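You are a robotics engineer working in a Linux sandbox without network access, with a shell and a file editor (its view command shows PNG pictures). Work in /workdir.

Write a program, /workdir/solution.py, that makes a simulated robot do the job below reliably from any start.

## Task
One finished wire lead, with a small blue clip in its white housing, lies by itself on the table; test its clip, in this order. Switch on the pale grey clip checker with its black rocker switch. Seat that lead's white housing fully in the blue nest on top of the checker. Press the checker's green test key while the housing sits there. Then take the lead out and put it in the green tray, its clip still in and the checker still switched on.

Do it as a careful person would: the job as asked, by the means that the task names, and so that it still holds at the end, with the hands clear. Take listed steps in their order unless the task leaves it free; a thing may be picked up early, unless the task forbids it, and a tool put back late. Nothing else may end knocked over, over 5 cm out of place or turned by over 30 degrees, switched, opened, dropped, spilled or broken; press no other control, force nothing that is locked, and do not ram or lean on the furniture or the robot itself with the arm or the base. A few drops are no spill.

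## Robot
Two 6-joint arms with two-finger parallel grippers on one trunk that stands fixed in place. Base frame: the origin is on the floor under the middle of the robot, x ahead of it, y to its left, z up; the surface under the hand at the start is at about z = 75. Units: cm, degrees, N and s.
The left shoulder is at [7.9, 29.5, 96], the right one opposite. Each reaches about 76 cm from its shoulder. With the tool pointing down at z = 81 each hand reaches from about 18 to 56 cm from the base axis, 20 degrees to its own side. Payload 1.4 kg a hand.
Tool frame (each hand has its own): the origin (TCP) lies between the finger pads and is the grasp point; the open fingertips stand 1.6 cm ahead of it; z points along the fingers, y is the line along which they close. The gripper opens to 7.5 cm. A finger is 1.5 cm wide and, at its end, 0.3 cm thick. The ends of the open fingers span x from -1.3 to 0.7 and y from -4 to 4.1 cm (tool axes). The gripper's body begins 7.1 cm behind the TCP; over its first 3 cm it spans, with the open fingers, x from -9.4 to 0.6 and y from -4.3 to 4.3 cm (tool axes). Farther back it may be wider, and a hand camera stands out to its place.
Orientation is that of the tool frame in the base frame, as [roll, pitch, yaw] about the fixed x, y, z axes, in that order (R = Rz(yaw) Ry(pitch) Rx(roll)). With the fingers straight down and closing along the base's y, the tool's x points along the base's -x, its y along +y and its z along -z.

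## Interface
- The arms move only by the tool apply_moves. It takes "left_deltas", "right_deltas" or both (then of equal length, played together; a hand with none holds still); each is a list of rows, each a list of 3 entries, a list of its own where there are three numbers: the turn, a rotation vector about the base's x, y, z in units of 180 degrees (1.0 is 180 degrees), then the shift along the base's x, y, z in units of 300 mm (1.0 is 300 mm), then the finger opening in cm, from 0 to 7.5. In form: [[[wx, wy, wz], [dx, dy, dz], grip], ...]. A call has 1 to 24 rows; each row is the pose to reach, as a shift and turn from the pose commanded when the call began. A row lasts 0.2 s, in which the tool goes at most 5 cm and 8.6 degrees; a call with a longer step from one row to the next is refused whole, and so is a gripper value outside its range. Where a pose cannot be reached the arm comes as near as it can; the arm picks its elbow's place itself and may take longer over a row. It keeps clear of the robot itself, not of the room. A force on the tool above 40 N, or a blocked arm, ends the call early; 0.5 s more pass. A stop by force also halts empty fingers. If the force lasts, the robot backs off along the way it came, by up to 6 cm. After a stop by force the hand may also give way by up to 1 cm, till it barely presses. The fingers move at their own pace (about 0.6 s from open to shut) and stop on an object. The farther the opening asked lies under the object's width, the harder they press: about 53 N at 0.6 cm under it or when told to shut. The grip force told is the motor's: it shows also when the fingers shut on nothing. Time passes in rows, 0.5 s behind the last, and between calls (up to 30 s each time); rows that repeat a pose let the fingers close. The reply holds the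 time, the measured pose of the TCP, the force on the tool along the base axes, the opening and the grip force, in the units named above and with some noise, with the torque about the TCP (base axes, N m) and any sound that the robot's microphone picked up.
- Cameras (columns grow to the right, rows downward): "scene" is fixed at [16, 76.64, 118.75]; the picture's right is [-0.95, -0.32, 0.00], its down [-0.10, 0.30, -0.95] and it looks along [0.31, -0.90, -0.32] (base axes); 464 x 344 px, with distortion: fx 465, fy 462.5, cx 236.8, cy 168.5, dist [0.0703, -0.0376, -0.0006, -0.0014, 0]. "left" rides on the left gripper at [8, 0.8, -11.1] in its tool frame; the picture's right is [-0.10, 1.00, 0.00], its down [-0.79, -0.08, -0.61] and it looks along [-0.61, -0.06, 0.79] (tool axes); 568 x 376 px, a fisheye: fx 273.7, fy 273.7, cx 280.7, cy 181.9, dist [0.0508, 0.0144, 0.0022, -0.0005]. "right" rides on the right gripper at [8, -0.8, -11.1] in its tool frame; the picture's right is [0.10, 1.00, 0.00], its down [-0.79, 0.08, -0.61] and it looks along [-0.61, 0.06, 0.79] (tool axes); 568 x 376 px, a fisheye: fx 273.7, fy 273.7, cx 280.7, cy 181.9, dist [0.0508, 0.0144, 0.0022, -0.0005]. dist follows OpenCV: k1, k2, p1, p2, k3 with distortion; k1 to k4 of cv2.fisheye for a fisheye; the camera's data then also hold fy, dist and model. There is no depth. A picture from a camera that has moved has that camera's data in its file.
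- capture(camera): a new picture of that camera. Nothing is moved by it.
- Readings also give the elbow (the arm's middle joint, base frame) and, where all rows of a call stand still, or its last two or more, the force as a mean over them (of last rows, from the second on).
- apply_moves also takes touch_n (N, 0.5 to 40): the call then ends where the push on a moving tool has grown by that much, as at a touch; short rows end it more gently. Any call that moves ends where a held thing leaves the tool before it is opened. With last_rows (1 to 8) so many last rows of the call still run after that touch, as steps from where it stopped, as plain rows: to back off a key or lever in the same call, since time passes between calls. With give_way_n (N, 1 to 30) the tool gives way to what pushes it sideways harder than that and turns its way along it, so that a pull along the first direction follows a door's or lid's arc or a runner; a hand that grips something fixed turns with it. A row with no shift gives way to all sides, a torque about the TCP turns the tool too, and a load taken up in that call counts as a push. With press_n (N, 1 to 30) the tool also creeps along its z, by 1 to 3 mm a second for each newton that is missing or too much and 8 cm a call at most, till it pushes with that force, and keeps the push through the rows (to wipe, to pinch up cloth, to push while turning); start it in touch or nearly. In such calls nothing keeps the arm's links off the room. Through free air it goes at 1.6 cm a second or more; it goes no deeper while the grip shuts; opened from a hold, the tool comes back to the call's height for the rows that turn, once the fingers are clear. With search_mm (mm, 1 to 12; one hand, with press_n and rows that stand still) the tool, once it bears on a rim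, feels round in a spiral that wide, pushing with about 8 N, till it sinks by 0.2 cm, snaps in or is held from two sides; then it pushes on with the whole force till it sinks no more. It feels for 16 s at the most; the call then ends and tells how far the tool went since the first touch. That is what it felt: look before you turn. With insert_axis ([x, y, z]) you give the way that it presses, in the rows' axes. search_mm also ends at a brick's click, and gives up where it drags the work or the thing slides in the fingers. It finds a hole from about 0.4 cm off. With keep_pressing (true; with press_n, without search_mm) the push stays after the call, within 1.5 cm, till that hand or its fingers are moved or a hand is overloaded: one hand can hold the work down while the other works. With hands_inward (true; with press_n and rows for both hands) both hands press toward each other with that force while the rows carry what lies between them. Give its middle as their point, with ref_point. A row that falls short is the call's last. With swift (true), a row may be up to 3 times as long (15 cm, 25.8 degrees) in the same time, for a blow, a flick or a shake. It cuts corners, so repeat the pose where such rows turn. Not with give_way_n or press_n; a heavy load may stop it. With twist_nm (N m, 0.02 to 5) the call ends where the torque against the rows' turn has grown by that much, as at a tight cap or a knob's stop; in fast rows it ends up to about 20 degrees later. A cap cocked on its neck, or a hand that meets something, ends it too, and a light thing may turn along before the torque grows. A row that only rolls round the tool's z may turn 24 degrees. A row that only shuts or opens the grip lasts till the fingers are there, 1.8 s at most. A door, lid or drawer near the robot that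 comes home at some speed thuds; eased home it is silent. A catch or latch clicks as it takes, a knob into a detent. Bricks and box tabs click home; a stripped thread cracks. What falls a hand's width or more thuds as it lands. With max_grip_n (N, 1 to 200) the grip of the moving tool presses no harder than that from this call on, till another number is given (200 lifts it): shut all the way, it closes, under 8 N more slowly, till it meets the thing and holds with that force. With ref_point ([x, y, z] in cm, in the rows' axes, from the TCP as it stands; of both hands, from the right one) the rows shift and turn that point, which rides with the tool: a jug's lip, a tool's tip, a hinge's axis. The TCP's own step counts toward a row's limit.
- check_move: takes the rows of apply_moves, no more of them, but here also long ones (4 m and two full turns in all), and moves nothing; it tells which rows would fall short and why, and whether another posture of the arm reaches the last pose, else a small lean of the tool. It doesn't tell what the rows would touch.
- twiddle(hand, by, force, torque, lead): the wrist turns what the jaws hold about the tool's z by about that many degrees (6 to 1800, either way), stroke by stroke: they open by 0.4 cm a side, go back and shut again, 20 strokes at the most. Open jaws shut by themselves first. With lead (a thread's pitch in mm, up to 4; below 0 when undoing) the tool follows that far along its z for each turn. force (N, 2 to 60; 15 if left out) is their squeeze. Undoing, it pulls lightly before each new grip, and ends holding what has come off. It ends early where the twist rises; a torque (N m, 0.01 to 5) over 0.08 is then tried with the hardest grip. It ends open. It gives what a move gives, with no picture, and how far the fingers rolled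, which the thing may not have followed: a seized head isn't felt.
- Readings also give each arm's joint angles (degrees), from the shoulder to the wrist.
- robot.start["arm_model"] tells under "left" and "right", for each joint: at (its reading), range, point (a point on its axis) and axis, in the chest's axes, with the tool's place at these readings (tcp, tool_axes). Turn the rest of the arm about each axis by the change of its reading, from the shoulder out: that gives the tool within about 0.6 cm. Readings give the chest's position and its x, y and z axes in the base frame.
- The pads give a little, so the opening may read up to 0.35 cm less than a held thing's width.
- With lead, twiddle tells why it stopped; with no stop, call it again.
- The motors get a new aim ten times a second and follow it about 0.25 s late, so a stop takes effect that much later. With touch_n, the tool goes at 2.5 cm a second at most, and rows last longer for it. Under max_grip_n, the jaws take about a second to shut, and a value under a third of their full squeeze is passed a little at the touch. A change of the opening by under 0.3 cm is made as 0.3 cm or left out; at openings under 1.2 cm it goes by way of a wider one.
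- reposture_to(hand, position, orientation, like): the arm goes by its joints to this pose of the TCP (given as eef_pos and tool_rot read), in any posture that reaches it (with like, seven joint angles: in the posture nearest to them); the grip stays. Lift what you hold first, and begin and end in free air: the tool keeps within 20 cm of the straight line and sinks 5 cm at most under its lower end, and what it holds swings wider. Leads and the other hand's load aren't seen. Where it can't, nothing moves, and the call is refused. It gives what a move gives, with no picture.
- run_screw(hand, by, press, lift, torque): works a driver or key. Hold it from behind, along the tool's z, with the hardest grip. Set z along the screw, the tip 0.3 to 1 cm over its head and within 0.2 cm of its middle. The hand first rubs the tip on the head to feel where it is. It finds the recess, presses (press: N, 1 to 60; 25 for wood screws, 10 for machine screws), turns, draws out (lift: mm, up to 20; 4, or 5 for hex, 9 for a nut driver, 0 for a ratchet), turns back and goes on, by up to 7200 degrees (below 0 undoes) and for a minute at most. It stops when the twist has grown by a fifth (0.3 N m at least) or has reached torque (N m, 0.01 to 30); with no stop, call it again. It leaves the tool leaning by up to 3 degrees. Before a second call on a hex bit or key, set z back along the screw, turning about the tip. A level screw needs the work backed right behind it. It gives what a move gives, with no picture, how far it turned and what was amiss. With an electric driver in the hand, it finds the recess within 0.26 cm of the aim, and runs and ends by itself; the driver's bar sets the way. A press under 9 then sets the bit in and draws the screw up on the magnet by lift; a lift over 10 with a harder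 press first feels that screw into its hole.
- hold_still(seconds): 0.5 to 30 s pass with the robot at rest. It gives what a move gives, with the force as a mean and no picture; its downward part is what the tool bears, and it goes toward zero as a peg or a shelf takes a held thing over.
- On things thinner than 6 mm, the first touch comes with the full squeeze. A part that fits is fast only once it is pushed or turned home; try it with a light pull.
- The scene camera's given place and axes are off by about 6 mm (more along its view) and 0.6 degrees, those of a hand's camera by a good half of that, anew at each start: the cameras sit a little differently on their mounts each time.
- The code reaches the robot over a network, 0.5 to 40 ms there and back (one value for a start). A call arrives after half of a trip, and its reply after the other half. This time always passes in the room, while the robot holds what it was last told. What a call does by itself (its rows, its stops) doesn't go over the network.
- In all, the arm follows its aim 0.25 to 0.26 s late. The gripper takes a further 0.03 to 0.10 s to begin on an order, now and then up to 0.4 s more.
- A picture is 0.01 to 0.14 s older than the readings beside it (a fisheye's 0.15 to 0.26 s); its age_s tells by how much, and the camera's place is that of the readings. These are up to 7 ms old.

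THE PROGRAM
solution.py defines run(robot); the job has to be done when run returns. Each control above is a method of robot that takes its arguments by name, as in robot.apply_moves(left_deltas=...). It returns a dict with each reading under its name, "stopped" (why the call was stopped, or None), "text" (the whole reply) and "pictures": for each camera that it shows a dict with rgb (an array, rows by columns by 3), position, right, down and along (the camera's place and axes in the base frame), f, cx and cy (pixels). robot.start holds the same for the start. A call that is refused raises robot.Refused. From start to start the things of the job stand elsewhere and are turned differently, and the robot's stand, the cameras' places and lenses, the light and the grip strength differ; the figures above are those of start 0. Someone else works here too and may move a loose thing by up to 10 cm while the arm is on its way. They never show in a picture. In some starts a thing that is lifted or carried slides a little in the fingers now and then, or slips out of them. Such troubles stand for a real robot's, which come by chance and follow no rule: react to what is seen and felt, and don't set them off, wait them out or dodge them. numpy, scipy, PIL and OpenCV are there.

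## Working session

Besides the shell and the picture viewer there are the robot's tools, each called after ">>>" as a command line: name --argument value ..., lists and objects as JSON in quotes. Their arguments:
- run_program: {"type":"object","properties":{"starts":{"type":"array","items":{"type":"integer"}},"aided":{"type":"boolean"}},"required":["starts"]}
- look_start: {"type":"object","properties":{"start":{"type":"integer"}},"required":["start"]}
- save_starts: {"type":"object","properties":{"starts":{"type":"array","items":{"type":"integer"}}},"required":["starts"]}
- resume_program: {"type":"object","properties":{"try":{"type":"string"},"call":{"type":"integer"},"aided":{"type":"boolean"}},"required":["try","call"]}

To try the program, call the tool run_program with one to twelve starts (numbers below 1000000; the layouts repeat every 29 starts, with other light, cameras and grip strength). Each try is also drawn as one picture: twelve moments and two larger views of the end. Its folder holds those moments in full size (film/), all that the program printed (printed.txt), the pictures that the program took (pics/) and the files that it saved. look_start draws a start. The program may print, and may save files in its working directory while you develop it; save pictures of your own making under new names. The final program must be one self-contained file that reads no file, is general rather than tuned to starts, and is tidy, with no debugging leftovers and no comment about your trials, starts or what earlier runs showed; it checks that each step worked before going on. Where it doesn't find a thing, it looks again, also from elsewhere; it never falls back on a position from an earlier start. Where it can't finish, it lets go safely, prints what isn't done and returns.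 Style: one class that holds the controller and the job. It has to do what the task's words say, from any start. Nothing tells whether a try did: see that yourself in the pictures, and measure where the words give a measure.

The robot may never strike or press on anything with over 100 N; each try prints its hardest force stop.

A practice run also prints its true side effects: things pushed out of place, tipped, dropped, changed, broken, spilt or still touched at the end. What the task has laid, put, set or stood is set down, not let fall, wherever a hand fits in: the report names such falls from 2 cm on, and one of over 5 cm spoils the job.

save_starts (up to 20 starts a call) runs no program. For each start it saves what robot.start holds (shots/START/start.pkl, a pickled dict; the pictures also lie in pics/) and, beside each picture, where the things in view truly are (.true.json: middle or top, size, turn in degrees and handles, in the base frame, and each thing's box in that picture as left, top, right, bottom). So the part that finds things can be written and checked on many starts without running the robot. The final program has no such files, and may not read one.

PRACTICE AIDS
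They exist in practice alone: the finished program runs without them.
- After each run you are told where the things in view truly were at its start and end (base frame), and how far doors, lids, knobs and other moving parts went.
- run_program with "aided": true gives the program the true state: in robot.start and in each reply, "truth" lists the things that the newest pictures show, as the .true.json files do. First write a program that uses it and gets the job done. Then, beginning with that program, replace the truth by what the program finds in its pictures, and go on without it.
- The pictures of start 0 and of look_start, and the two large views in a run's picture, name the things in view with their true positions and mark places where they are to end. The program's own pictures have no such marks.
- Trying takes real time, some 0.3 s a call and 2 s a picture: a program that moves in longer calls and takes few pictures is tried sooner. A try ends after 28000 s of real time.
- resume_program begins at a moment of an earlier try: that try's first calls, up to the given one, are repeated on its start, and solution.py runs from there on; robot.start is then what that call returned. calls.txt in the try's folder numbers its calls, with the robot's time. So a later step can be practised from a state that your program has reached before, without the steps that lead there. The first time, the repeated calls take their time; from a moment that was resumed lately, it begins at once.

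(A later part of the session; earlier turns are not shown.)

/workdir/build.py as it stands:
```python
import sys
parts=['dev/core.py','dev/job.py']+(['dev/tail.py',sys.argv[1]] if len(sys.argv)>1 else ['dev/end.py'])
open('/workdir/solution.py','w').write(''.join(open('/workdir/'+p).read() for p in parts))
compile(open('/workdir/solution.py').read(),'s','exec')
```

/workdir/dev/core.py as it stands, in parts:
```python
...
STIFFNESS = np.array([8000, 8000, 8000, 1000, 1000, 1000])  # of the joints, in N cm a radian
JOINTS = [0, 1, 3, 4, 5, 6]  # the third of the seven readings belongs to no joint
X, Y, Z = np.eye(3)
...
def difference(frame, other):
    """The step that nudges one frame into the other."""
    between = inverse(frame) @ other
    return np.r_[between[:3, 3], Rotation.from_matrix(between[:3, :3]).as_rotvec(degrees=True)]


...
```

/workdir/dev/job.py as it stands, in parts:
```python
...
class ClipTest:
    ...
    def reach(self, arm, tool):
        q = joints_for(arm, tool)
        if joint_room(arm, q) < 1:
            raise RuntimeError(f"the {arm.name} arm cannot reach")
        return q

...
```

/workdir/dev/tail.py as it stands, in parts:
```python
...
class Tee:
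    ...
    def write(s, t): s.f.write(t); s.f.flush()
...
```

```bash
cd /workdir && sed -n 1,290p dev/job.py
```

```text
# ---------------------------------------------------------------- the job

class ClipTest:
    """Drives the two arms and does the job. A step that fails raises RuntimeError."""

    def __init__(self, robot):
        self.robot = robot
        self.arms = [read_arm(robot.start, hand) for hand in HANDS]
        self.checker = self.tray = self.lead = None  # where each was last seen
        self.free_place = None
        self.sightings, self.lit = [], set()
        self.surveyed = self.seated = self.tested = self.in_tray = False
        for arm in self.arms:
            self.learn_mount(read_view(robot.start["pictures"][arm.name], arm))

    # ------------------------------------------------------------ controller

    def tool(self, arm):
        return tool_pose(arm, arm.q)

    def other(self, arm):
        return self.arms[arm is self.arms[0]]

    def room(self, arm, *tools):
        return min(joint_room(arm, joints_for(arm, tool)) for tool in tools)

    def reach(self, arm, tool):
        q = joints_for(arm, tool)
        if joint_room(arm, q) < 1:
            raise RuntimeError(f"the {arm.name} arm cannot reach")
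        return q

    def take_reply(self, arm, aim, reply):
        """Notes the readings after a move to an aim, and raises what went wrong in it."""
        trouble = reply["stopped"] or ("the arm fell short" if "out of reach" in reply["text"] else None)
        arm.aim = read_joints(arm, reply) if trouble else aim
        for each in self.arms:
            opening = reply[each.name + "_gripper_width"]
            if each.held is not None and opening < EMPTY < each.opening:
                trouble = "the housing slipped out of the fingers"
            each.q, each.opening = read_joints(each, reply), opening
        if trouble:
            raise RuntimeError(trouble)

    def send(self, arm, aims):
        """Plays joint aims, one a row."""
        arm.parked = False
        for at in range(0, len(aims), 24):
            start, part = forward(arm, arm.aim), aims[at:at + 24]
            rows = [[(Rotation.from_matrix(tool[:3, :3] @ start[:3, :3].T).as_rotvec() / np.pi).tolist(),
                     ((tool[:3, 3] - start[:3, 3]) / 30).tolist(), arm.grip] for tool in (forward(arm, q) for q in part)]
            self.take_reply(arm, part[-1], self.robot.apply_moves(**{arm.name + "_deltas": rows}))

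    def follow(self, arm, goals, loads=np.zeros((1, 6)), hold=0):
        """Takes the joints through goals; each aim leads its goal by the friction that holds the joint back."""
        before = np.array([arm.q] * 3 + goals)[:-3]
        aims = list(goals + PLAY * np.tanh((goals - before) / 0.15) + loads)
        arm.load = loads[-1]
        self.send(arm, aims + aims[-1:] * hold)

    def slide(self, arm, tool, step=1.2):
        """Moves the tool along a straight line, slowing toward its end."""
        start = self.tool(arm)
        way = difference(start, tool)
        count = int(2.1 * (np.linalg.norm(way / (1, 1, 1, 3, 3, 3)) / step) ** 0.8) + 1
        shares = np.sin(np.pi / 2 * np.arange(1, count + 1) / count)
        self.follow(arm, [self.reach(arm, nudged(start, way * share)) for share in shares])

    def settle(self, arm, tool, within):
        """Works the joints through their friction until the fingertips are at their place."""
        for _ in range(8):
            miss = difference(self.tool(arm) @ pose(FINGERTIP), tool @ pose(FINGERTIP))
            if np.linalg.norm(miss[:3]) < within and np.linalg.norm(miss[3:]) < 1:
                return
            self.slide(arm, tool)

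    def push(self, arm, point, *stages):
        """Goes through stages: a pose, the force that a point of the tool is to exert there, and a number of rows.

        The joints are soft, so each is aimed past its goal by as much as that force bends it."""
        goals, loads = [arm.q], [arm.load]
        for tool, force, rows in stages:
            goal = self.reach(arm, tool)
            load = np.degrees(force @ np.degrees(jacobian(arm, goal, point)[:3]) / STIFFNESS)
            goals += list(np.linspace(goals[-1], goal, rows + 1)[1:])
            loads += list(np.linspace(loads[-1], load, rows + 1)[1:])
        self.follow(arm, goals[1:], np.array(loads[1:]))

    def route(self, arm, start, end, splits=2):
        """Joint goals from one free pose to another, by a way that doesn't sag toward the table."""
        tools = [tool_pose(arm, q) for q in np.linspace(start, end, 41)]
        heights = np.array([lowest(tool) for tool in tools])
        sag = min(heights[0], heights[-1], TABLE + 12) - heights.min()
        if sag > 1 and splits:
            via = joints_for(arm, shifted(tools[heights.argmin()], (sag + 2) * Z))
            if joint_room(arm, via) > 1:
                return self.route(arm, start, via, splits - 1) + self.route(arm, via, end, splits - 1)
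        steps = np.array([difference(a, b) for a, b in zip(tools, tools[1:])])
        count = int(40 * max(np.linalg.norm(steps[:, :3], axis=1).max() / 3.3, np.linalg.norm(steps[:, 3:], axis=1).max() / 6)) + 3
        even = np.arange(1, count + 1) / count
        return list(start + (even / 2 + (1 - np.cos(np.pi * even)) / 4)[:, None] * (end - start))

    def travel(self, arm, tool):
        self.follow(arm, self.route(arm, arm.q, self.reach(arm, tool)), hold=1)

    def go(self, arm, tool):
        """Travels to a pose once the other arm is out of the way."""
        self.park(self.other(arm))
        self.travel(arm, tool)

    def park(self, arm):
        if not arm.parked:
            self.travel(arm, parking(arm))
            arm.parked = True

    def reset_aim(self, arm):
        """Names the parking pose outright; after a move that fell short, it is not known what the rows count from."""
        q = self.reach(arm, parking(arm))
        tool = forward(arm, q)
        self.take_reply(arm, q, self.robot.reposture_to(
            hand=arm.name, position=tool[:3, 3].tolist(), like=np.insert(q, 2, 0).tolist(),
            orientation=Rotation.from_matrix(tool[:3, :3]).as_euler("xyz", degrees=True).tolist()))

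    def back_off(self, arm, distance):
        self.slide(arm, self.tool(arm) @ pose(-distance * Z))

    def set_grip(self, arm, opening):
        if arm.grip != opening:
            arm.grip = opening
            self.send(arm, [arm.aim] * 3)

    def grasp(self, arm, housing):
        """Shuts the fingers on a housing whose pose is known."""
        held = centred(inverse(self.tool(arm)) @ housing)
        self.set_grip(arm, 0.0)
        if not EMPTY < arm.opening < OVERFULL:
            self.set_grip(arm, AJAR)
            raise RuntimeError("the fingers missed the housing")
        arm.held = held if arm.opening > EDGEWISE else held @ pose(rotation=turn(0, 90))

    def release(self, arm, opening=AJAR):
        self.lead, arm.held = self.tool(arm) @ arm.held, None
        self.set_grip(arm, opening)

    def look(self, arm):
        view = read_view(self.robot.capture(camera=arm.name)["pictures"][arm.name], arm)
        self.learn_mount(view)
        return view

    # ------------------------------------------------------------ finding things

    def learn_mount(self, view):
        arm = view.arm
        if arm.mount_share < 0.85 and view.opening > 6:
            mount, share = fit_mount(view, arm.mount)
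            if share > max(arm.mount_share, 0.5):
                arm.mount, arm.mount_share = mount, share

    def search(self, name, find, arm, near=None):
        """Looks at one place after another, the last known one first, until find gives something."""
        start = arm.base if near is None else near[:3, 3]
        places = sorted(SEARCH_PLACES, key=lambda point: np.linalg.norm(point - start[:2]))
        for point in ([] if near is None else [start]) + places:
            point = np.array([*point[:2], TABLE])
            views = [(each, viewpoint(each, point, 36, slant, heading(point - each.base) / 2))
                     for each in (arm, self.other(arm)) for slant in (10, 20, 35, 50)]
            for each, tool in [view for view in views if self.room(*view) > 8][:1]:
                self.go(each, tool)
                found = find(self.look(each))
                if found is not None:
                    return found
        raise RuntimeError(f"the {name} is not to be seen")

    def sight_checker(self, view, rough=True):
        """Looks for the checker where it was last, then all over the picture."""
        fit = None if self.checker is None else fit_checker(view, self.checker, self.lit, rough)
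        fit = fit or first(fit_checker(view, spot, self.lit, True) for spot in spot_checker(view))
        if fit:
            self.checker = camera_pose(view) @ fit.pose
        return fit

    def check_checker(self, arm):
        """Sights the checker anew from where the arm is; gives the picture."""
        view, before = self.look(arm), self.checker
        if not self.sight_checker(view, rough=False):
            self.back_off(arm, 5)
            self.search("checker", self.sight_checker, arm, before)
            raise RuntimeError("the checker was lost from view")
        if np.linalg.norm(self.checker[:3, 3] - before[:3, 3]) > 1.5:
            raise RuntimeError("the checker has moved")
        return view

    def sight_lead(self, view):
        spots = list(spot_housings(view))
        if self.lead is not None:
            spots.sort(key=lambda spot: np.linalg.norm(spot[:3, 3] - self.lead[:3, 3]))
        return fit_lying_housing(view, spots, TABLE, 5, range(-40, 41, 5))

    def sight_held(self, view, guess, reach):
        housing = fit_held_housing(view, guess, reach)
        if housing is None:
            raise RuntimeError("the housing is not to be seen in the fingers")
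        return housing

    def check_held(self, view):
        """Sees anew how the housing lies in the camera's own hand."""
        tool = self.tool(view.arm)
        view.arm.held = centred(inverse(tool) @ self.sight_held(view, tool @ view.arm.held, 12))

    def calibrate(self, arm, count=5):
        """Sees the checker from postures that differ widely and finds the errors of the arm's readings."""
        target = place(self.checker, KEY_TOP / 2)
        tools = [viewpoint(arm, target, distance, slant, heading(target - arm.base) + yaw, roll)
                 for distance, slant, yaw, roll in product((22, 30, 40), (30, 45, 60), (-35, 0, 35), (-60, 0, 60))]
        postures = [joints_for(arm, tool) for tool in tools if lowest(tool) > TABLE + 11
                    and place(inverse(self.checker) @ tool, HULL)[:, 0].max() < 3]
        postures = np.array([q for q in postures if joint_room(arm, q) > 10])
        taken = [postures.mean(0)]
        for _ in range(2 * count):
            q = postures[np.linalg.norm(postures[:, None] - taken, axis=2).min(1).argmax()]
            taken.append(q)
            self.go(arm, tool_pose(arm, q))
            view = self.look(arm)
            fit = self.sight_checker(view)
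            if fit:
                self.sightings.append((view, fit))
                if abs(self.solve_calibration()).max() > 8:
                    raise RuntimeError("the sightings of the checker disagree")
            if sum(view.arm is arm for view, _ in self.sightings) >= count:
                return
        raise RuntimeError("the checker is not seen well enough")

    def solve_calibration(self):
        """Fits the arms' errors and the checker's place to the sightings; gives the misses in standard deviations."""
        spread = np.r_[np.tile([2, 2, 2, 2, 2, 4, 0.5, 0.5, 0.5], 2)]

        def misses(values):
            for arm, own in zip(self.arms, values[:18].reshape(2, 9)):
                arm.offsets, arm.shift = own[:6], own[6:]
            self.checker = pose((*values[18:20], TABLE + NEST_HEIGHT), turn(2, values[20]))
            return np.concatenate([values[:18] / spread] + [
                difference(self.checker, camera_pose(view) @ fit.pose) / np.sqrt(np.diag(fit.covariance) + np.repeat((0.01, 0.06), 3))
                for view, fit in self.sightings])

        start = np.r_[np.zeros(18), self.checker[:2, 3], heading(self.checker[:3, 0])]
        return misses(least_squares(misses, start, loss="soft_l1", f_scale=2).x)

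    # ------------------------------------------------------------ planning

    def can_seat(self, arm, held):
        tools = [self.checker @ housing @ inverse(held) for housing in (SEATED, entering(arm.side, 0.4 * X, LEANING))]
        return self.room(arm, *tools) > 3 and place(tools[0], HULL[2:])[:, 2].min() > TABLE + 2.8

    def nest_arms(self):
        """The arms that can work at the nest, the one nearer to the tray first."""
        arms = [arm for arm in self.arms if self.can_seat(arm, inverse(rear_grip()))]
        if not arms:
            raise RuntimeError("the nest is out of reach")
        return sorted(arms, key=lambda arm: np.linalg.norm(self.tray[:3, 3] - arm.base))

    def laying(self, arm, held, tray, yaws=(0, 180)):
        """The cheapest way to lay the lead in a tray: its cost and, in the tray's frame, a high, a low and a last pose."""
        for (cost, tool), yaw in product(sorted(layings(held), key=lambda option: option[0]), yaws):
            way = pose(rotation=turn(2, yaw)) @ [shifted(tool, (-1, 0, 5)), shifted(tool, (-1, 0, 0.8)), tool]
            if self.room(arm, *tray @ way) > 8:
                return SimpleNamespace(cost=cost, way=way)
        return SimpleNamespace(cost=np.inf, way=None)

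    def picking(self, likely):
        """The arm and the grip with which to pick the lead up; once it is tested, those that lay it best in the tray."""
        lead, other = level(self.lead), self.other(likely)
        plain, reverse = [nose_grip(tilt) for tilt in (10, 20, 30, 40)], [reversed_nose_grip(tilt) for tilt in (15, 30, 40)]
        options = [(arm, grip) for arm, grips in ((likely, plain), (other, plain + reverse), (likely, reverse))
                   for grip in grips if self.room(arm, lead @ grip, shifted(lead @ grip, 8 * Z)) > 8]
        if not options:
            raise RuntimeError("the lead lies out of reach")
        return min(options, key=lambda option: self.tested and self.laying(option[0], inverse(option[1]), self.tray).cost)

    def meeting_place(self, giver, taker, grip):
        """A pose of the housing in free air at which both arms have room."""
        def room(housing):
            tools = {giver.name: housing @ inverse(giver.held), taker.name: housing @ grip}
            if min(place(housing, WIRE_END)[2], *map(lowest, tools.values())) < TABLE + 9:
                return -1
            return min(min(self.room(arm, tools[arm.name], tools[arm.name] @ pose(-9 * Z)),
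                           2 * arm.side * place(tools[arm.name], -WRIST_TO_TCP)[1]) for arm in self.arms)

        places = (pose((x, 0, TABLE + height), turn(2, yaw) @ turn(1, pitch) @ turn(0, roll)) for height, yaw, pitch, x, roll
```

```bash
cd /workdir && sed -n 290,560p dev/job.py; cat dev/end.py dev/tail.py dev/inj.py dev/full.py
```

```text
        places = (pose((x, 0, TABLE + height), turn(2, yaw) @ turn(1, pitch) @ turn(0, roll)) for height, yaw, pitch, x, roll
                  in product((16, 26), range(0, 360, 30), (70, 50, 30, 0), (42, 36), range(0, 360, 20)))
        best = max(places, key=lambda housing: min(room(housing), 14))
        if room(best) < 3:
            raise RuntimeError("the hands cannot meet")
        return best

    # ------------------------------------------------------------ steps

    def survey(self):
        left, right = self.arms
        self.sightings = []
        for arm in self.arms:
            arm.offsets, arm.shift = np.zeros(6), np.zeros(3)
        self.search("checker", self.sight_checker, left)
        self.calibrate(left)
        self.tray = self.search("green tray", find_tray, left)
        self.calibrate(right)
        self.surveyed = True

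    def press(self, arm, spot, force):
        """Presses a spot of the checker with the shut fingertips and reads the lamps."""
        options = [(each, grip_at(spot, facing(tilt, -each.side * yaw)))
                   for each in (arm, self.other(arm)) for tilt in (48, 55, 62) for yaw in (0, 15)]
        arm, grip = max(options, key=lambda option: min(self.room(option[0], self.checker @ option[1]), 12))

        def above(height, back=0):
            return self.checker @ shifted(grip, (-back, 0, height))

        self.go(arm, above(6, 4))
        self.check_checker(arm)
        self.set_grip(arm, 0.0)
        self.slide(arm, above(2.2))
        self.check_checker(arm)
        self.settle(arm, above(0.7), 0.15)
        self.push(arm, FINGERTIP, (above(-0.1), 0 * Z, 3), (above(-0.3), -force * Z, 3), (above(-0.3), -force * Z, 2))
        self.push(arm, FINGERTIP, (above(-0.1), 0 * Z, 2), (above(1.5), 0 * Z, 2))
        self.slide(arm, above(6, 4))
        self.lit = lit_lamps(self.check_checker(arm), self.checker)

    def switch_on(self):
        self.press(self.arms[1], ROCKER_AT + (0, -0.65, 0.67), 4)
        if "power" not in self.lit:
            raise RuntimeError("the power lamp stays dark")

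    def pick_up(self):
        """Takes the lead by its nose; before the test, with the hand that is to pass it to the one at the nest."""
        likely = self.nest_arms()[0] if self.tested else self.other(self.nest_arms()[0])
        self.lead = self.search("lead", self.sight_lead, likely, self.lead)
        if self.free_place is None:
            self.free_place = level(self.lead @ pose((NOSE + WIRE_END) / 2), TABLE - TRAY_FLOOR)
        arm, grip = self.picking(likely)

        def above(height):
            return shifted(level(self.lead) @ grip, height * Z)

        def sight(table):
            lead = fit_lying_housing(self.look(arm), [self.lead], table, 24, range(-20, 21, 5))
            if lead is None:
                raise RuntimeError("the lead is no longer where it was")
            self.lead = lead

        self.go(arm, above(6))
        self.set_grip(arm, AJAR)
        sight(TABLE)
        self.slide(arm, above(2))
        sight(TABLE)
        for _ in range(3):
            self.settle(arm, above(0.6), 0.15)
            self.push(arm, FINGERTIP, (above(-0.3), -0.5 * Z, 4), (above(-0.3), -1.5 * Z, 2))
            sight(place(self.tool(arm), FINGERTIP)[2])
            miss = place(inverse(level(self.lead)) @ self.tool(arm), FINGERTIP) - place(grip, FINGERTIP)
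            if abs(miss[0]) < 0.2 and abs(miss[1]) < 0.4:
                break
        self.grasp(arm, self.lead)
        self.slide(arm, above(8))

    def hand_over(self, giver):
        taker, grip = self.other(giver), second_grip(giver.held)
        self.go(giver, self.meeting_place(giver, taker, grip) @ inverse(giver.held))
        housing = expected = self.tool(giver) @ giver.held
        self.set_grip(taker, AJAR)
        self.travel(taker, housing @ grip @ pose(-9 * Z))
        for back in (4, 1.5):
            self.slide(taker, housing @ grip @ pose(-back * Z))
            housing = self.sight_held(self.look(taker), pose(housing[:3, 3], expected[:3, :3]), 24)
        self.settle(taker, housing @ grip, 0.12)
        self.grasp(taker, housing)
        self.release(giver)
        self.back_off(giver, 8)

    def seat(self, arm):
        """Leans the housing on a corner of its nose, feels that into a corner of the mouth, then rights it."""
        signs = np.array([1, arm.side, 1])

        def tool(corner, lean):
            return self.checker @ entering(arm.side, np.array(corner), lean) @ inverse(arm.held)

        def push(*stages):
            self.push(arm, place(arm.held, NOSE), *[(tool(corner, lean), self.checker[:3, :3] @ (signs * force), rows)
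                                                    for corner, lean, force, rows in stages])
            return signs * place(inverse(self.checker) @ self.tool(arm) @ arm.held, signs * HOUSING) - (*MOUTH, 0)

        self.go(arm, tool((-2, -0.25, 6), LEANING))
        self.check_held(self.check_checker(arm))
        self.slide(arm, tool((-0.6, -0.25, 1.8), LEANING))
        self.check_held(self.check_checker(arm))
        self.settle(arm, tool((-0.6, -0.25, 0.5), LEANING), 0.13)
        x, y, z = push(((-0.6, -0.25, -0.2), LEANING, (0, 0, 0), 3), ((-0.6, -0.25, -0.2), LEANING, (0, 0, -1), 1),
                       ((0.4, -0.25, -0.3), LEANING, (0.5, 0, -1.5), 7))
        x, y, z = push(((x, y, z), LEANING, (0.3, 0, -1.5), 1), ((x, 0.25, z - 0.2), LEANING, (0.3, 2.5, -1.5), 5),
                       ((x, 0.15, z - 0.5), UPRIGHT, (0.5, 1.5, -2), 6))
        lean = UPRIGHT
        for rocked in ROCKING:  # frees a housing that is cocked in the mouth
            if 0.4 - NEST_DEPTH < z < -0.4:
                lean = rocked
                x, y, z = push(((x, np.clip(y, -0.1, 0.1), z - 0.4), lean, (0, 0, -2), 6))
        if z < 0.4 - NEST_DEPTH:
            home = (x - 0.05, np.clip(y, -0.1, 0), -NEST_DEPTH)
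            x, y, z = push(*[(home, lean, (0, 0, -force), rows) for force, rows in ((3, 3), (6, 3), (6, 1), (0.5, 2))])
        if z > 0.4 - NEST_DEPTH:
            push(((x, y, z), UPRIGHT, (0, 0, 0), 5))
            self.lift_out(arm)
            raise RuntimeError("the housing did not enter the nest")
        self.release(arm)
        self.seated = True
        self.back_off(arm, 7)

    def lift_out(self, arm):
        """Draws the housing up out of the nest. Where it sticks, a fresh grip frees it, so the checker isn't dragged."""
        for retries in (2, 1, 0):
            start = self.tool(arm)
            self.slide(arm, shifted(start, 2.5 * Z), 0.5)
            self.seated = self.tool(arm)[2, 3] < start[2, 3] + 1.5
            if not self.seated:
                return
            self.slide(arm, start)
            self.release(arm)
            if retries:
                self.grasp(arm, self.lead)
        raise RuntimeError("the housing sticks in the nest")

    def test(self):
        for _ in range(2):
            self.press(self.nest_arms()[0], KEY_TOP, 6)
            if "pass" in self.lit:
                self.tested = True
                return
        self.take_out()
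        raise RuntimeError("the pass lamp stays dark")

    def take_out(self):
        """Lifts the lead out of the nest. A far tray calls for a grip on the nose, so the farther arm does it then."""
        arms, grip = self.nest_arms(), SEATED @ rear_grip() @ pose((-0.1, 0, -0.05))
        arm = arms[0] if self.laying(arms[0], inverse(rear_grip()), self.tray).cost <= EASY_LAYING else arms[-1]

        def above(height, back=0):
            return self.checker @ shifted(grip, (-back, 0, height))

        self.go(arm, above(5, 5))
        self.set_grip(arm, AJAR)
        self.seated = nest_is_filled(self.check_checker(arm), self.checker)
        if not self.seated:
            raise RuntimeError("the housing is no longer in the nest")
        self.slide(arm, above(2.5, 1.5))
        self.check_checker(arm)
        self.slide(arm, above(0.7))
        self.settle(arm, above(0), 0.15)
        self.grasp(arm, self.checker @ SEATED)
        self.lift_out(arm)
        self.slide(arm, above(5, 5))
        view = self.check_checker(arm)
        self.lit = lit_lamps(view, self.checker)
        self.check_held(view)

    def lay_down(self, arm, low, laid):
        """Slides the nose to its place, feels for the ground and lets go just over it."""
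        self.settle(arm, low, 0.3)
        self.push(arm, place(arm.held, NOSE), (shifted(low, -0.3 * Z), 0 * Z, 1), (shifted(laid, 0.4 * Z), 0 * Z, 4),
                  (shifted(laid, -0.1 * Z), -Z / 2, 3))
        self.slide(arm, shifted(self.tool(arm), 0.3 * Z))
        self.release(arm, SLACK)
        self.slide(arm, shifted(low, 4 * Z))

    def set_aside(self, arm):
        """Lays the lead back on the table where it was first found, its nose as it was or to one side."""
        way = self.laying(arm, arm.held, self.free_place, (0, 90, -90)).way
        if way is None:
            return self.hand_over(arm)
        self.go(arm, self.free_place @ way[0])
        self.lay_down(arm, *self.free_place @ way[1:])

    def put_in_tray(self, arm):
        self.tray = self.search("green tray", find_tray, arm, self.tray)
        own = self.laying(arm, arm.held, self.tray)
        if own.cost > EASY_LAYING and can_pass(arm.held):
            if self.laying(self.other(arm), inverse(second_grip(arm.held)), self.tray).cost < own.cost:
                return self.hand_over(arm)
        if own.way is None:
            raise RuntimeError("the green tray is out of reach")
        self.go(arm, self.tray @ own.way[0])
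        tray = fit_tray(self.look(arm), self.tray)
        if tray is None:
            raise RuntimeError("the green tray is no longer where it was")
        self.lay_down(arm, *tray @ own.way[1:])
        self.tray = self.search("lead in the green tray", find_filled_tray, arm, tray)
        self.in_tray = True

    def advance(self):
        """Takes the step that the state of the job calls for."""
        arm = first(arm for arm in self.arms if arm.held is not None)
        if arm is None:
            if not self.surveyed:
                self.survey()
            elif "power" not in self.lit:
                self.switch_on()
            elif not self.seated:
                self.pick_up()
            elif not self.tested:
                self.test()
            else:
                self.take_out()
        elif arm.opening < EDGEWISE or not self.surveyed:  # after a slip the fingers may have caught the wire
            self.set_aside(arm)
        elif self.tested:
            self.put_in_tray(arm)
        elif on_nose(arm.held) and can_pass(arm.held) and self.can_seat(self.other(arm), inverse(rear_grip())):
            self.hand_over(arm)
        elif not on_nose(arm.held) and self.can_seat(arm, arm.held):
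            self.seat(arm)
        else:  # setting the lead down turns it round, or over, for a better grip
            self.set_aside(arm)

    def withdraw(self, arm):
        if not arm.parked:
            if lowest(self.tool(arm)) < TABLE + 8:
                self.slide(arm, shifted(self.tool(arm), 3 * Z))
            self.back_off(arm, 5)

    def attempt(self, step, *arguments):
        """Whether a step went through."""
        try:
            step(*arguments)
        except (RuntimeError, ValueError, self.robot.Refused) as trouble:
            print("Trouble:", trouble)
            return False
        return True

    def undone(self):
        steps = {"switch the checker on": "power" in self.lit, "seat the housing": self.seated or self.tested,
                 "get a pass from the test key": self.tested, "put the lead in the green tray": self.in_tray}
        return [step for step, done in steps.items() if not done]

    def run(self):
        troubles = 0
        for _ in range(MOST_STEPS):
            if not self.attempt(self.advance):
                troubles += 1
                self.surveyed &= troubles % 3 > 0
                for step, arm in product((self.withdraw, self.park, self.reset_aim), self.arms):
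                    self.attempt(step, arm)
            if not self.undone() or troubles == MOST_TROUBLES:
                break
        for arm in self.arms * 2:
            if arm.held is not None:
                self.attempt(self.set_aside, arm)
        for arm in self.arms:
            self.attempt(self.park, arm)
        if self.undone():
            print("Not done:", "; ".join(self.undone()))


def run(robot):
    ClipTest(robot).run()


# ================================================================ dev only
import sys, pickle, time, traceback, os
np.set_printoptions(precision=2, suppress=True, linewidth=220)
class Tee:
    def __init__(s): s.f = open('log.txt', 'w')
    def write(s, t): s.f.write(t); s.f.flush()
    def flush(s): pass
class Rec:
    """records all calls"""
    def __init__(s, robot):
        s.r = robot; s.start = robot.start; s.Refused = robot.Refused; s.n = 0; s.npic = 0; s.f = open('rec.pkl', 'wb'); s.truth = {}; s.last = dict(robot.start)
        s.keep('start', {}, robot.start)
    def keep(s, name, kw, rep):
        d = dict(rep); d.pop('arm_model', None) if name != 'start' else 0
        d['pictures'] = {k: {**p, 'rgb': cv2.imencode('.png', np.asarray(p['rgb']))[1]} for k, p in rep.get('pictures', {}).items()}
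        pickle.dump((name, kw, d), s.f); s.f.flush(); s.last.update(rep)
        for t in rep.get('truth') or []: s.truth[t['name']] = t
    def __getattr__(s, name):
        def call(**kw):
            rep = getattr(s.r, name)(**kw); s.n += 1; s.keep(name, kw, rep)
            if rep.get('stopped'): print('STOPPED', s.n, rep['text'])
            return rep
        return call
FITS = []
def _overlay(v, in_camera, edges, masked, label, size=150):
    e, p, n = draw_outline(v, in_camera, edges, masked)
    if not len(p): p = v.middle[None]
    c = (p.min(0) + p.max(0)) / 2; w = max((p.max(0) - p.min(0)).max() * 1.2 + 25, 60); z = 2 * size / w
    M = np.array([[z, 0, size - c[0] * z], [0, z, size - c[1] * z]])
    o = cv2.warpAffine(((v.linear / np.percentile(v.linear, 99.7)).clip(0, 1) ** (1 / 2.4) * 255).astype(np.uint8), M, (2 * size, 2 * size), flags=cv2.INTER_CUBIC)
    for a in p * z + M[:, 2]: cv2.circle(o, tuple((a * 16).astype(int)), 16, (255, 0, 255), -1, cv2.LINE_AA, 4)
    cv2.putText(o, label, (3, 14), 0, 0.45, (255, 255, 0), 1)
    return o
_fit_outline = fit_outline
def fit_outline(v, to_camera, shape, guess, spread, reaches, prior=None, masked=True):
    fit = _fit_outline(v, to_camera, shape, guess, spread, reaches, prior, masked)
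    os.makedirs('fits', exist_ok=True)
    cv2.imwrite(f'fits/{len(FITS):03d}.png', _overlay(v, to_camera @ fit.pose, shape, masked, f'{len(FITS)} c{getattr(v, "call", 0)} {v.arm.name[0]} {fit.share:.2f}')[..., ::-1]); FITS.append(1)
    return fit
def P(T): return f'{T[:3, 3]} {Rotation.from_matrix(T[:3, :3]).as_euler("xyz", degrees=True).round(1)}'
class Dev(ClipTest):
    def log(s, *a): print(f'[{s.robot.n} {s.robot.last["clock"]:.0f}s f{len(FITS)}]', *a)
    def look(s, arm):
        v = super().look(arm); v.call = s.robot.n; return v
    def advance(s):
        s.save(f'{s.robot.n + s.base:03d}', quiet=True); return super().advance()
    base = 0
    def true(s, name):
        t = s.robot.truth.get(name); return t and (t.get('centre', t.get('top')), t.get('yaw'), t.get('tilt'), t.get('now'))
    def save(s, tag, quiet=False):
        st = {k: v for k, v in vars(s).items() if k not in ('robot', 'sightings')}
        pickle.dump(st, open(f'state_{tag}.pkl', 'wb')); quiet or s.log('SAVED', tag)
    @classmethod
    def load(cls, robot, path):
        s = cls.__new__(cls); vars(s).update(pickle.load(open(path, 'rb'))); s.robot = robot; s.sightings = []; return s
def _wrap(name):
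    f = getattr(ClipTest, name)
    def g(s, *a, **k):
        r = f(s, *a, **k); note(s, name, a, r); return r
    setattr(Dev, name, g)
def note(s, name, a, r):
    arm = a[0] if a and hasattr(a[0], 'q') else None; lead = s.true('finished wire lead') or ''
    if name == 'settle': s.log('  settled', (s.tool(arm) @ pose(FINGERTIP))[:3, 3] - (a[1] @ pose(FINGERTIP))[:3, 3])
    elif name == 'push':
        at = place(inverse(s.checker) @ s.tool(arm), a[1]); s.log('  pushed', at if abs(at[:2]).max() < 7 else place(s.tool(arm), a[1]), s.robot.last[arm.name + '_ft_force'])
    elif name == 'check_checker': s.log('  checker', P(s.checker))
    elif name == 'sight_held': s.log('  held', difference(a[1], r), lead)
    elif name == 'search': s.log('  found', a[0], P(r) if isinstance(r, np.ndarray) else r if isinstance(r, np.bool_) else '')
    elif name == 'grasp': s.log('  grasped', arm.name, arm.opening, place(inverse(arm.held), FINGERTIP), lead)
    elif name == 'laying': s.log('  laying', arm.name, np.round(r.cost), r.way is not None and P(r.way[-1] @ a[1]))
    elif name == 'meeting_place': s.log('  meeting_place', P(r))
    elif name == 'picking': s.log('  picking', r[0].name, P(r[1]))
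    elif name == 'calibrate': s.log('  calibrated', arm.name, arm.offsets, arm.shift, arm.mount[:3, 3], round(arm.mount_share, 2), abs(s.solve_calibration()[18:]).max().round(1))
    else: s.log(name.upper(), s.lit, lead)
for _n in 'settle push check_checker sight_held search grasp laying meeting_place picking calibrate survey switch_on pick_up hand_over seat test take_out put_in_tray set_aside withdraw lift_out reset_aim'.split(): _wrap(_n)
def run(robot):
    out = sys.stdout; sys.stdout = Tee(); t = time.time()
    try: experiment(Rec(robot))
    except Exception:
        traceback.print_exc(file=sys.stdout); print(traceback.format_exc()[-400:], file=out)
    print('real time', round(time.time() - t)); sys.stdout = out
def layout(robot):
    lay = pickle.load(open('/workdir/dev/layouts.pkl', 'rb')); t = robot.truth['pass tray']['centre']
    return int(np.argmin([np.linalg.norm(np.subtract(t, l[1])) for l in lay]))
def holding(j): return first(a for a in j.arms if a.held is not None)
def slip(j):
    a = holding(j)
    for g in (3.0, 0.0): j.robot.apply_moves(**{a.name + '_deltas': [[[0, 0, 0], [0, 0, 0], g]] * 4})
def slid(j): a = holding(j); a.held = centred(nudged(a.held, np.array([0.35, 0, 0.1, 0, 6, 0])))
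def flip(j): j.set_aside(holding(j))
def side(j):
    a = holding(j); t = j.free_place @ pose((5, 0, TRAY_FLOOR + 1.6), turn(0, -62 * a.side)) @ inverse(a.held)
    j.go(a, shifted(t, 6 * Z)); j.slide(a, t); j.release(a); j.slide(a, shifted(t, 6 * Z))
def after(name, nth, what, only=lambda a: True):
    f = getattr(Dev, name); n = [0]
    def g(s, *a, **k):
        r = f(s, *a, **k)
        if only(a):
            n[0] += 1
            if n[0] == nth:
                print('INJ', name, getattr(what, '__name__', ''))
                if isinstance(what, tuple): return shifted(r, what)
                what(s)
        return r
    setattr(Dev, name, g)
def moved_checker(j): j.checker = shifted(j.checker, (-4, 6, 0))
def turned(d):
    def turned(j): a = holding(j); a.held = centred(a.held @ pose((-0.6, 0, 0)) @ pose(rotation=turn(1, d)) @ pose((0.6, 0, 0)))
    return turned
def norock(j): globals()['ROCKING'] = ()
def rock(j): globals()['ROCKING'] = (8, 0), (16, 0), (-8, 0), (-16, 0)
class Stop(Exception): pass
def stop(j): raise Stop
def short(j):
    a = j.arms[1]; j.go(a, pose((30, -12, 84), facing(0, 0)))
    j.slide(a, pose((16, -6, 84), facing(0, 0)))
PLAN = {
    2: [('sight_held', 1, slip)],
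    7: [('pick_up', 1, turned(6)), ('test', 1, stop)],
    1: [('pick_up', 1, turned(11)), ('test', 1, stop)],
    4: [('pick_up', 1, turned(-7)), ('test', 1, stop)],
    6: [('pick_up', 1, turned(-12)), ('test', 1, stop)],
    8: [('pick_up', 1, turned(8)), ('hand_over', 1, norock), ('lift_out', 1, rock), ('test', 1, stop)],
    5: [('hand_over', 1, flip), ('test', 1, stop)],
    3: [('hand_over', 1, flip), ('test', 1, stop)],
    9: [('switch_on', 1, short), ('test', 1, stop)],
}
def experiment(robot):
    j = Dev(robot); j.survey()
    for p in PLAN.get(layout(robot), []): after(*p)
    try: j.run()
    except Stop: pass
    j.log('END', j.in_tray)
def experiment(robot):
    j = Dev(robot); j.run(); j.log('END', j.in_tray)
```

```bash
cd /workdir && python3 - <<'E'
import re
c=open('dev/core.py').read(); j=open('dev/job.py').read()
c=c.replace("JOINTS = [0, 1, 3, 4, 5, 6]","PACE = np.array([3.5, 3.5, 3.5, 6, 6, 6])  # degrees a row that the joints keep up with\nJOINTS = [0, 1, 3, 4, 5, 6]")
old="""        steps = np.array([difference(a, b) for a, b in zip(tools, tools[1:])])
        count = int(40 * max(np.linalg.norm(steps[:, :3], axis=1).max() / 3.3, np.linalg.norm(steps[:, 3:], axis=1).max() / 6)) + 3
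"""
new="""        shift, twist = np.linalg.norm([difference(a, b).reshape(2, 3) for a, b in zip(tools, tools[1:])], axis=2).max(0)
        count = int(max(40 * shift / 3.3, 40 * twist / 6, *abs(end - start) / PACE)) + 3
"""
assert old in j; j=j.replace(old,new)
j=j.replace("self.reach(arm, tool)), hold=1)","self.reach(arm, tool)), hold=3)")
open('dev/core.py','w').write(c); open('dev/job.py','w').write(j)
E
python3 build.py dev/inj.py
```

```text
(no output)
```

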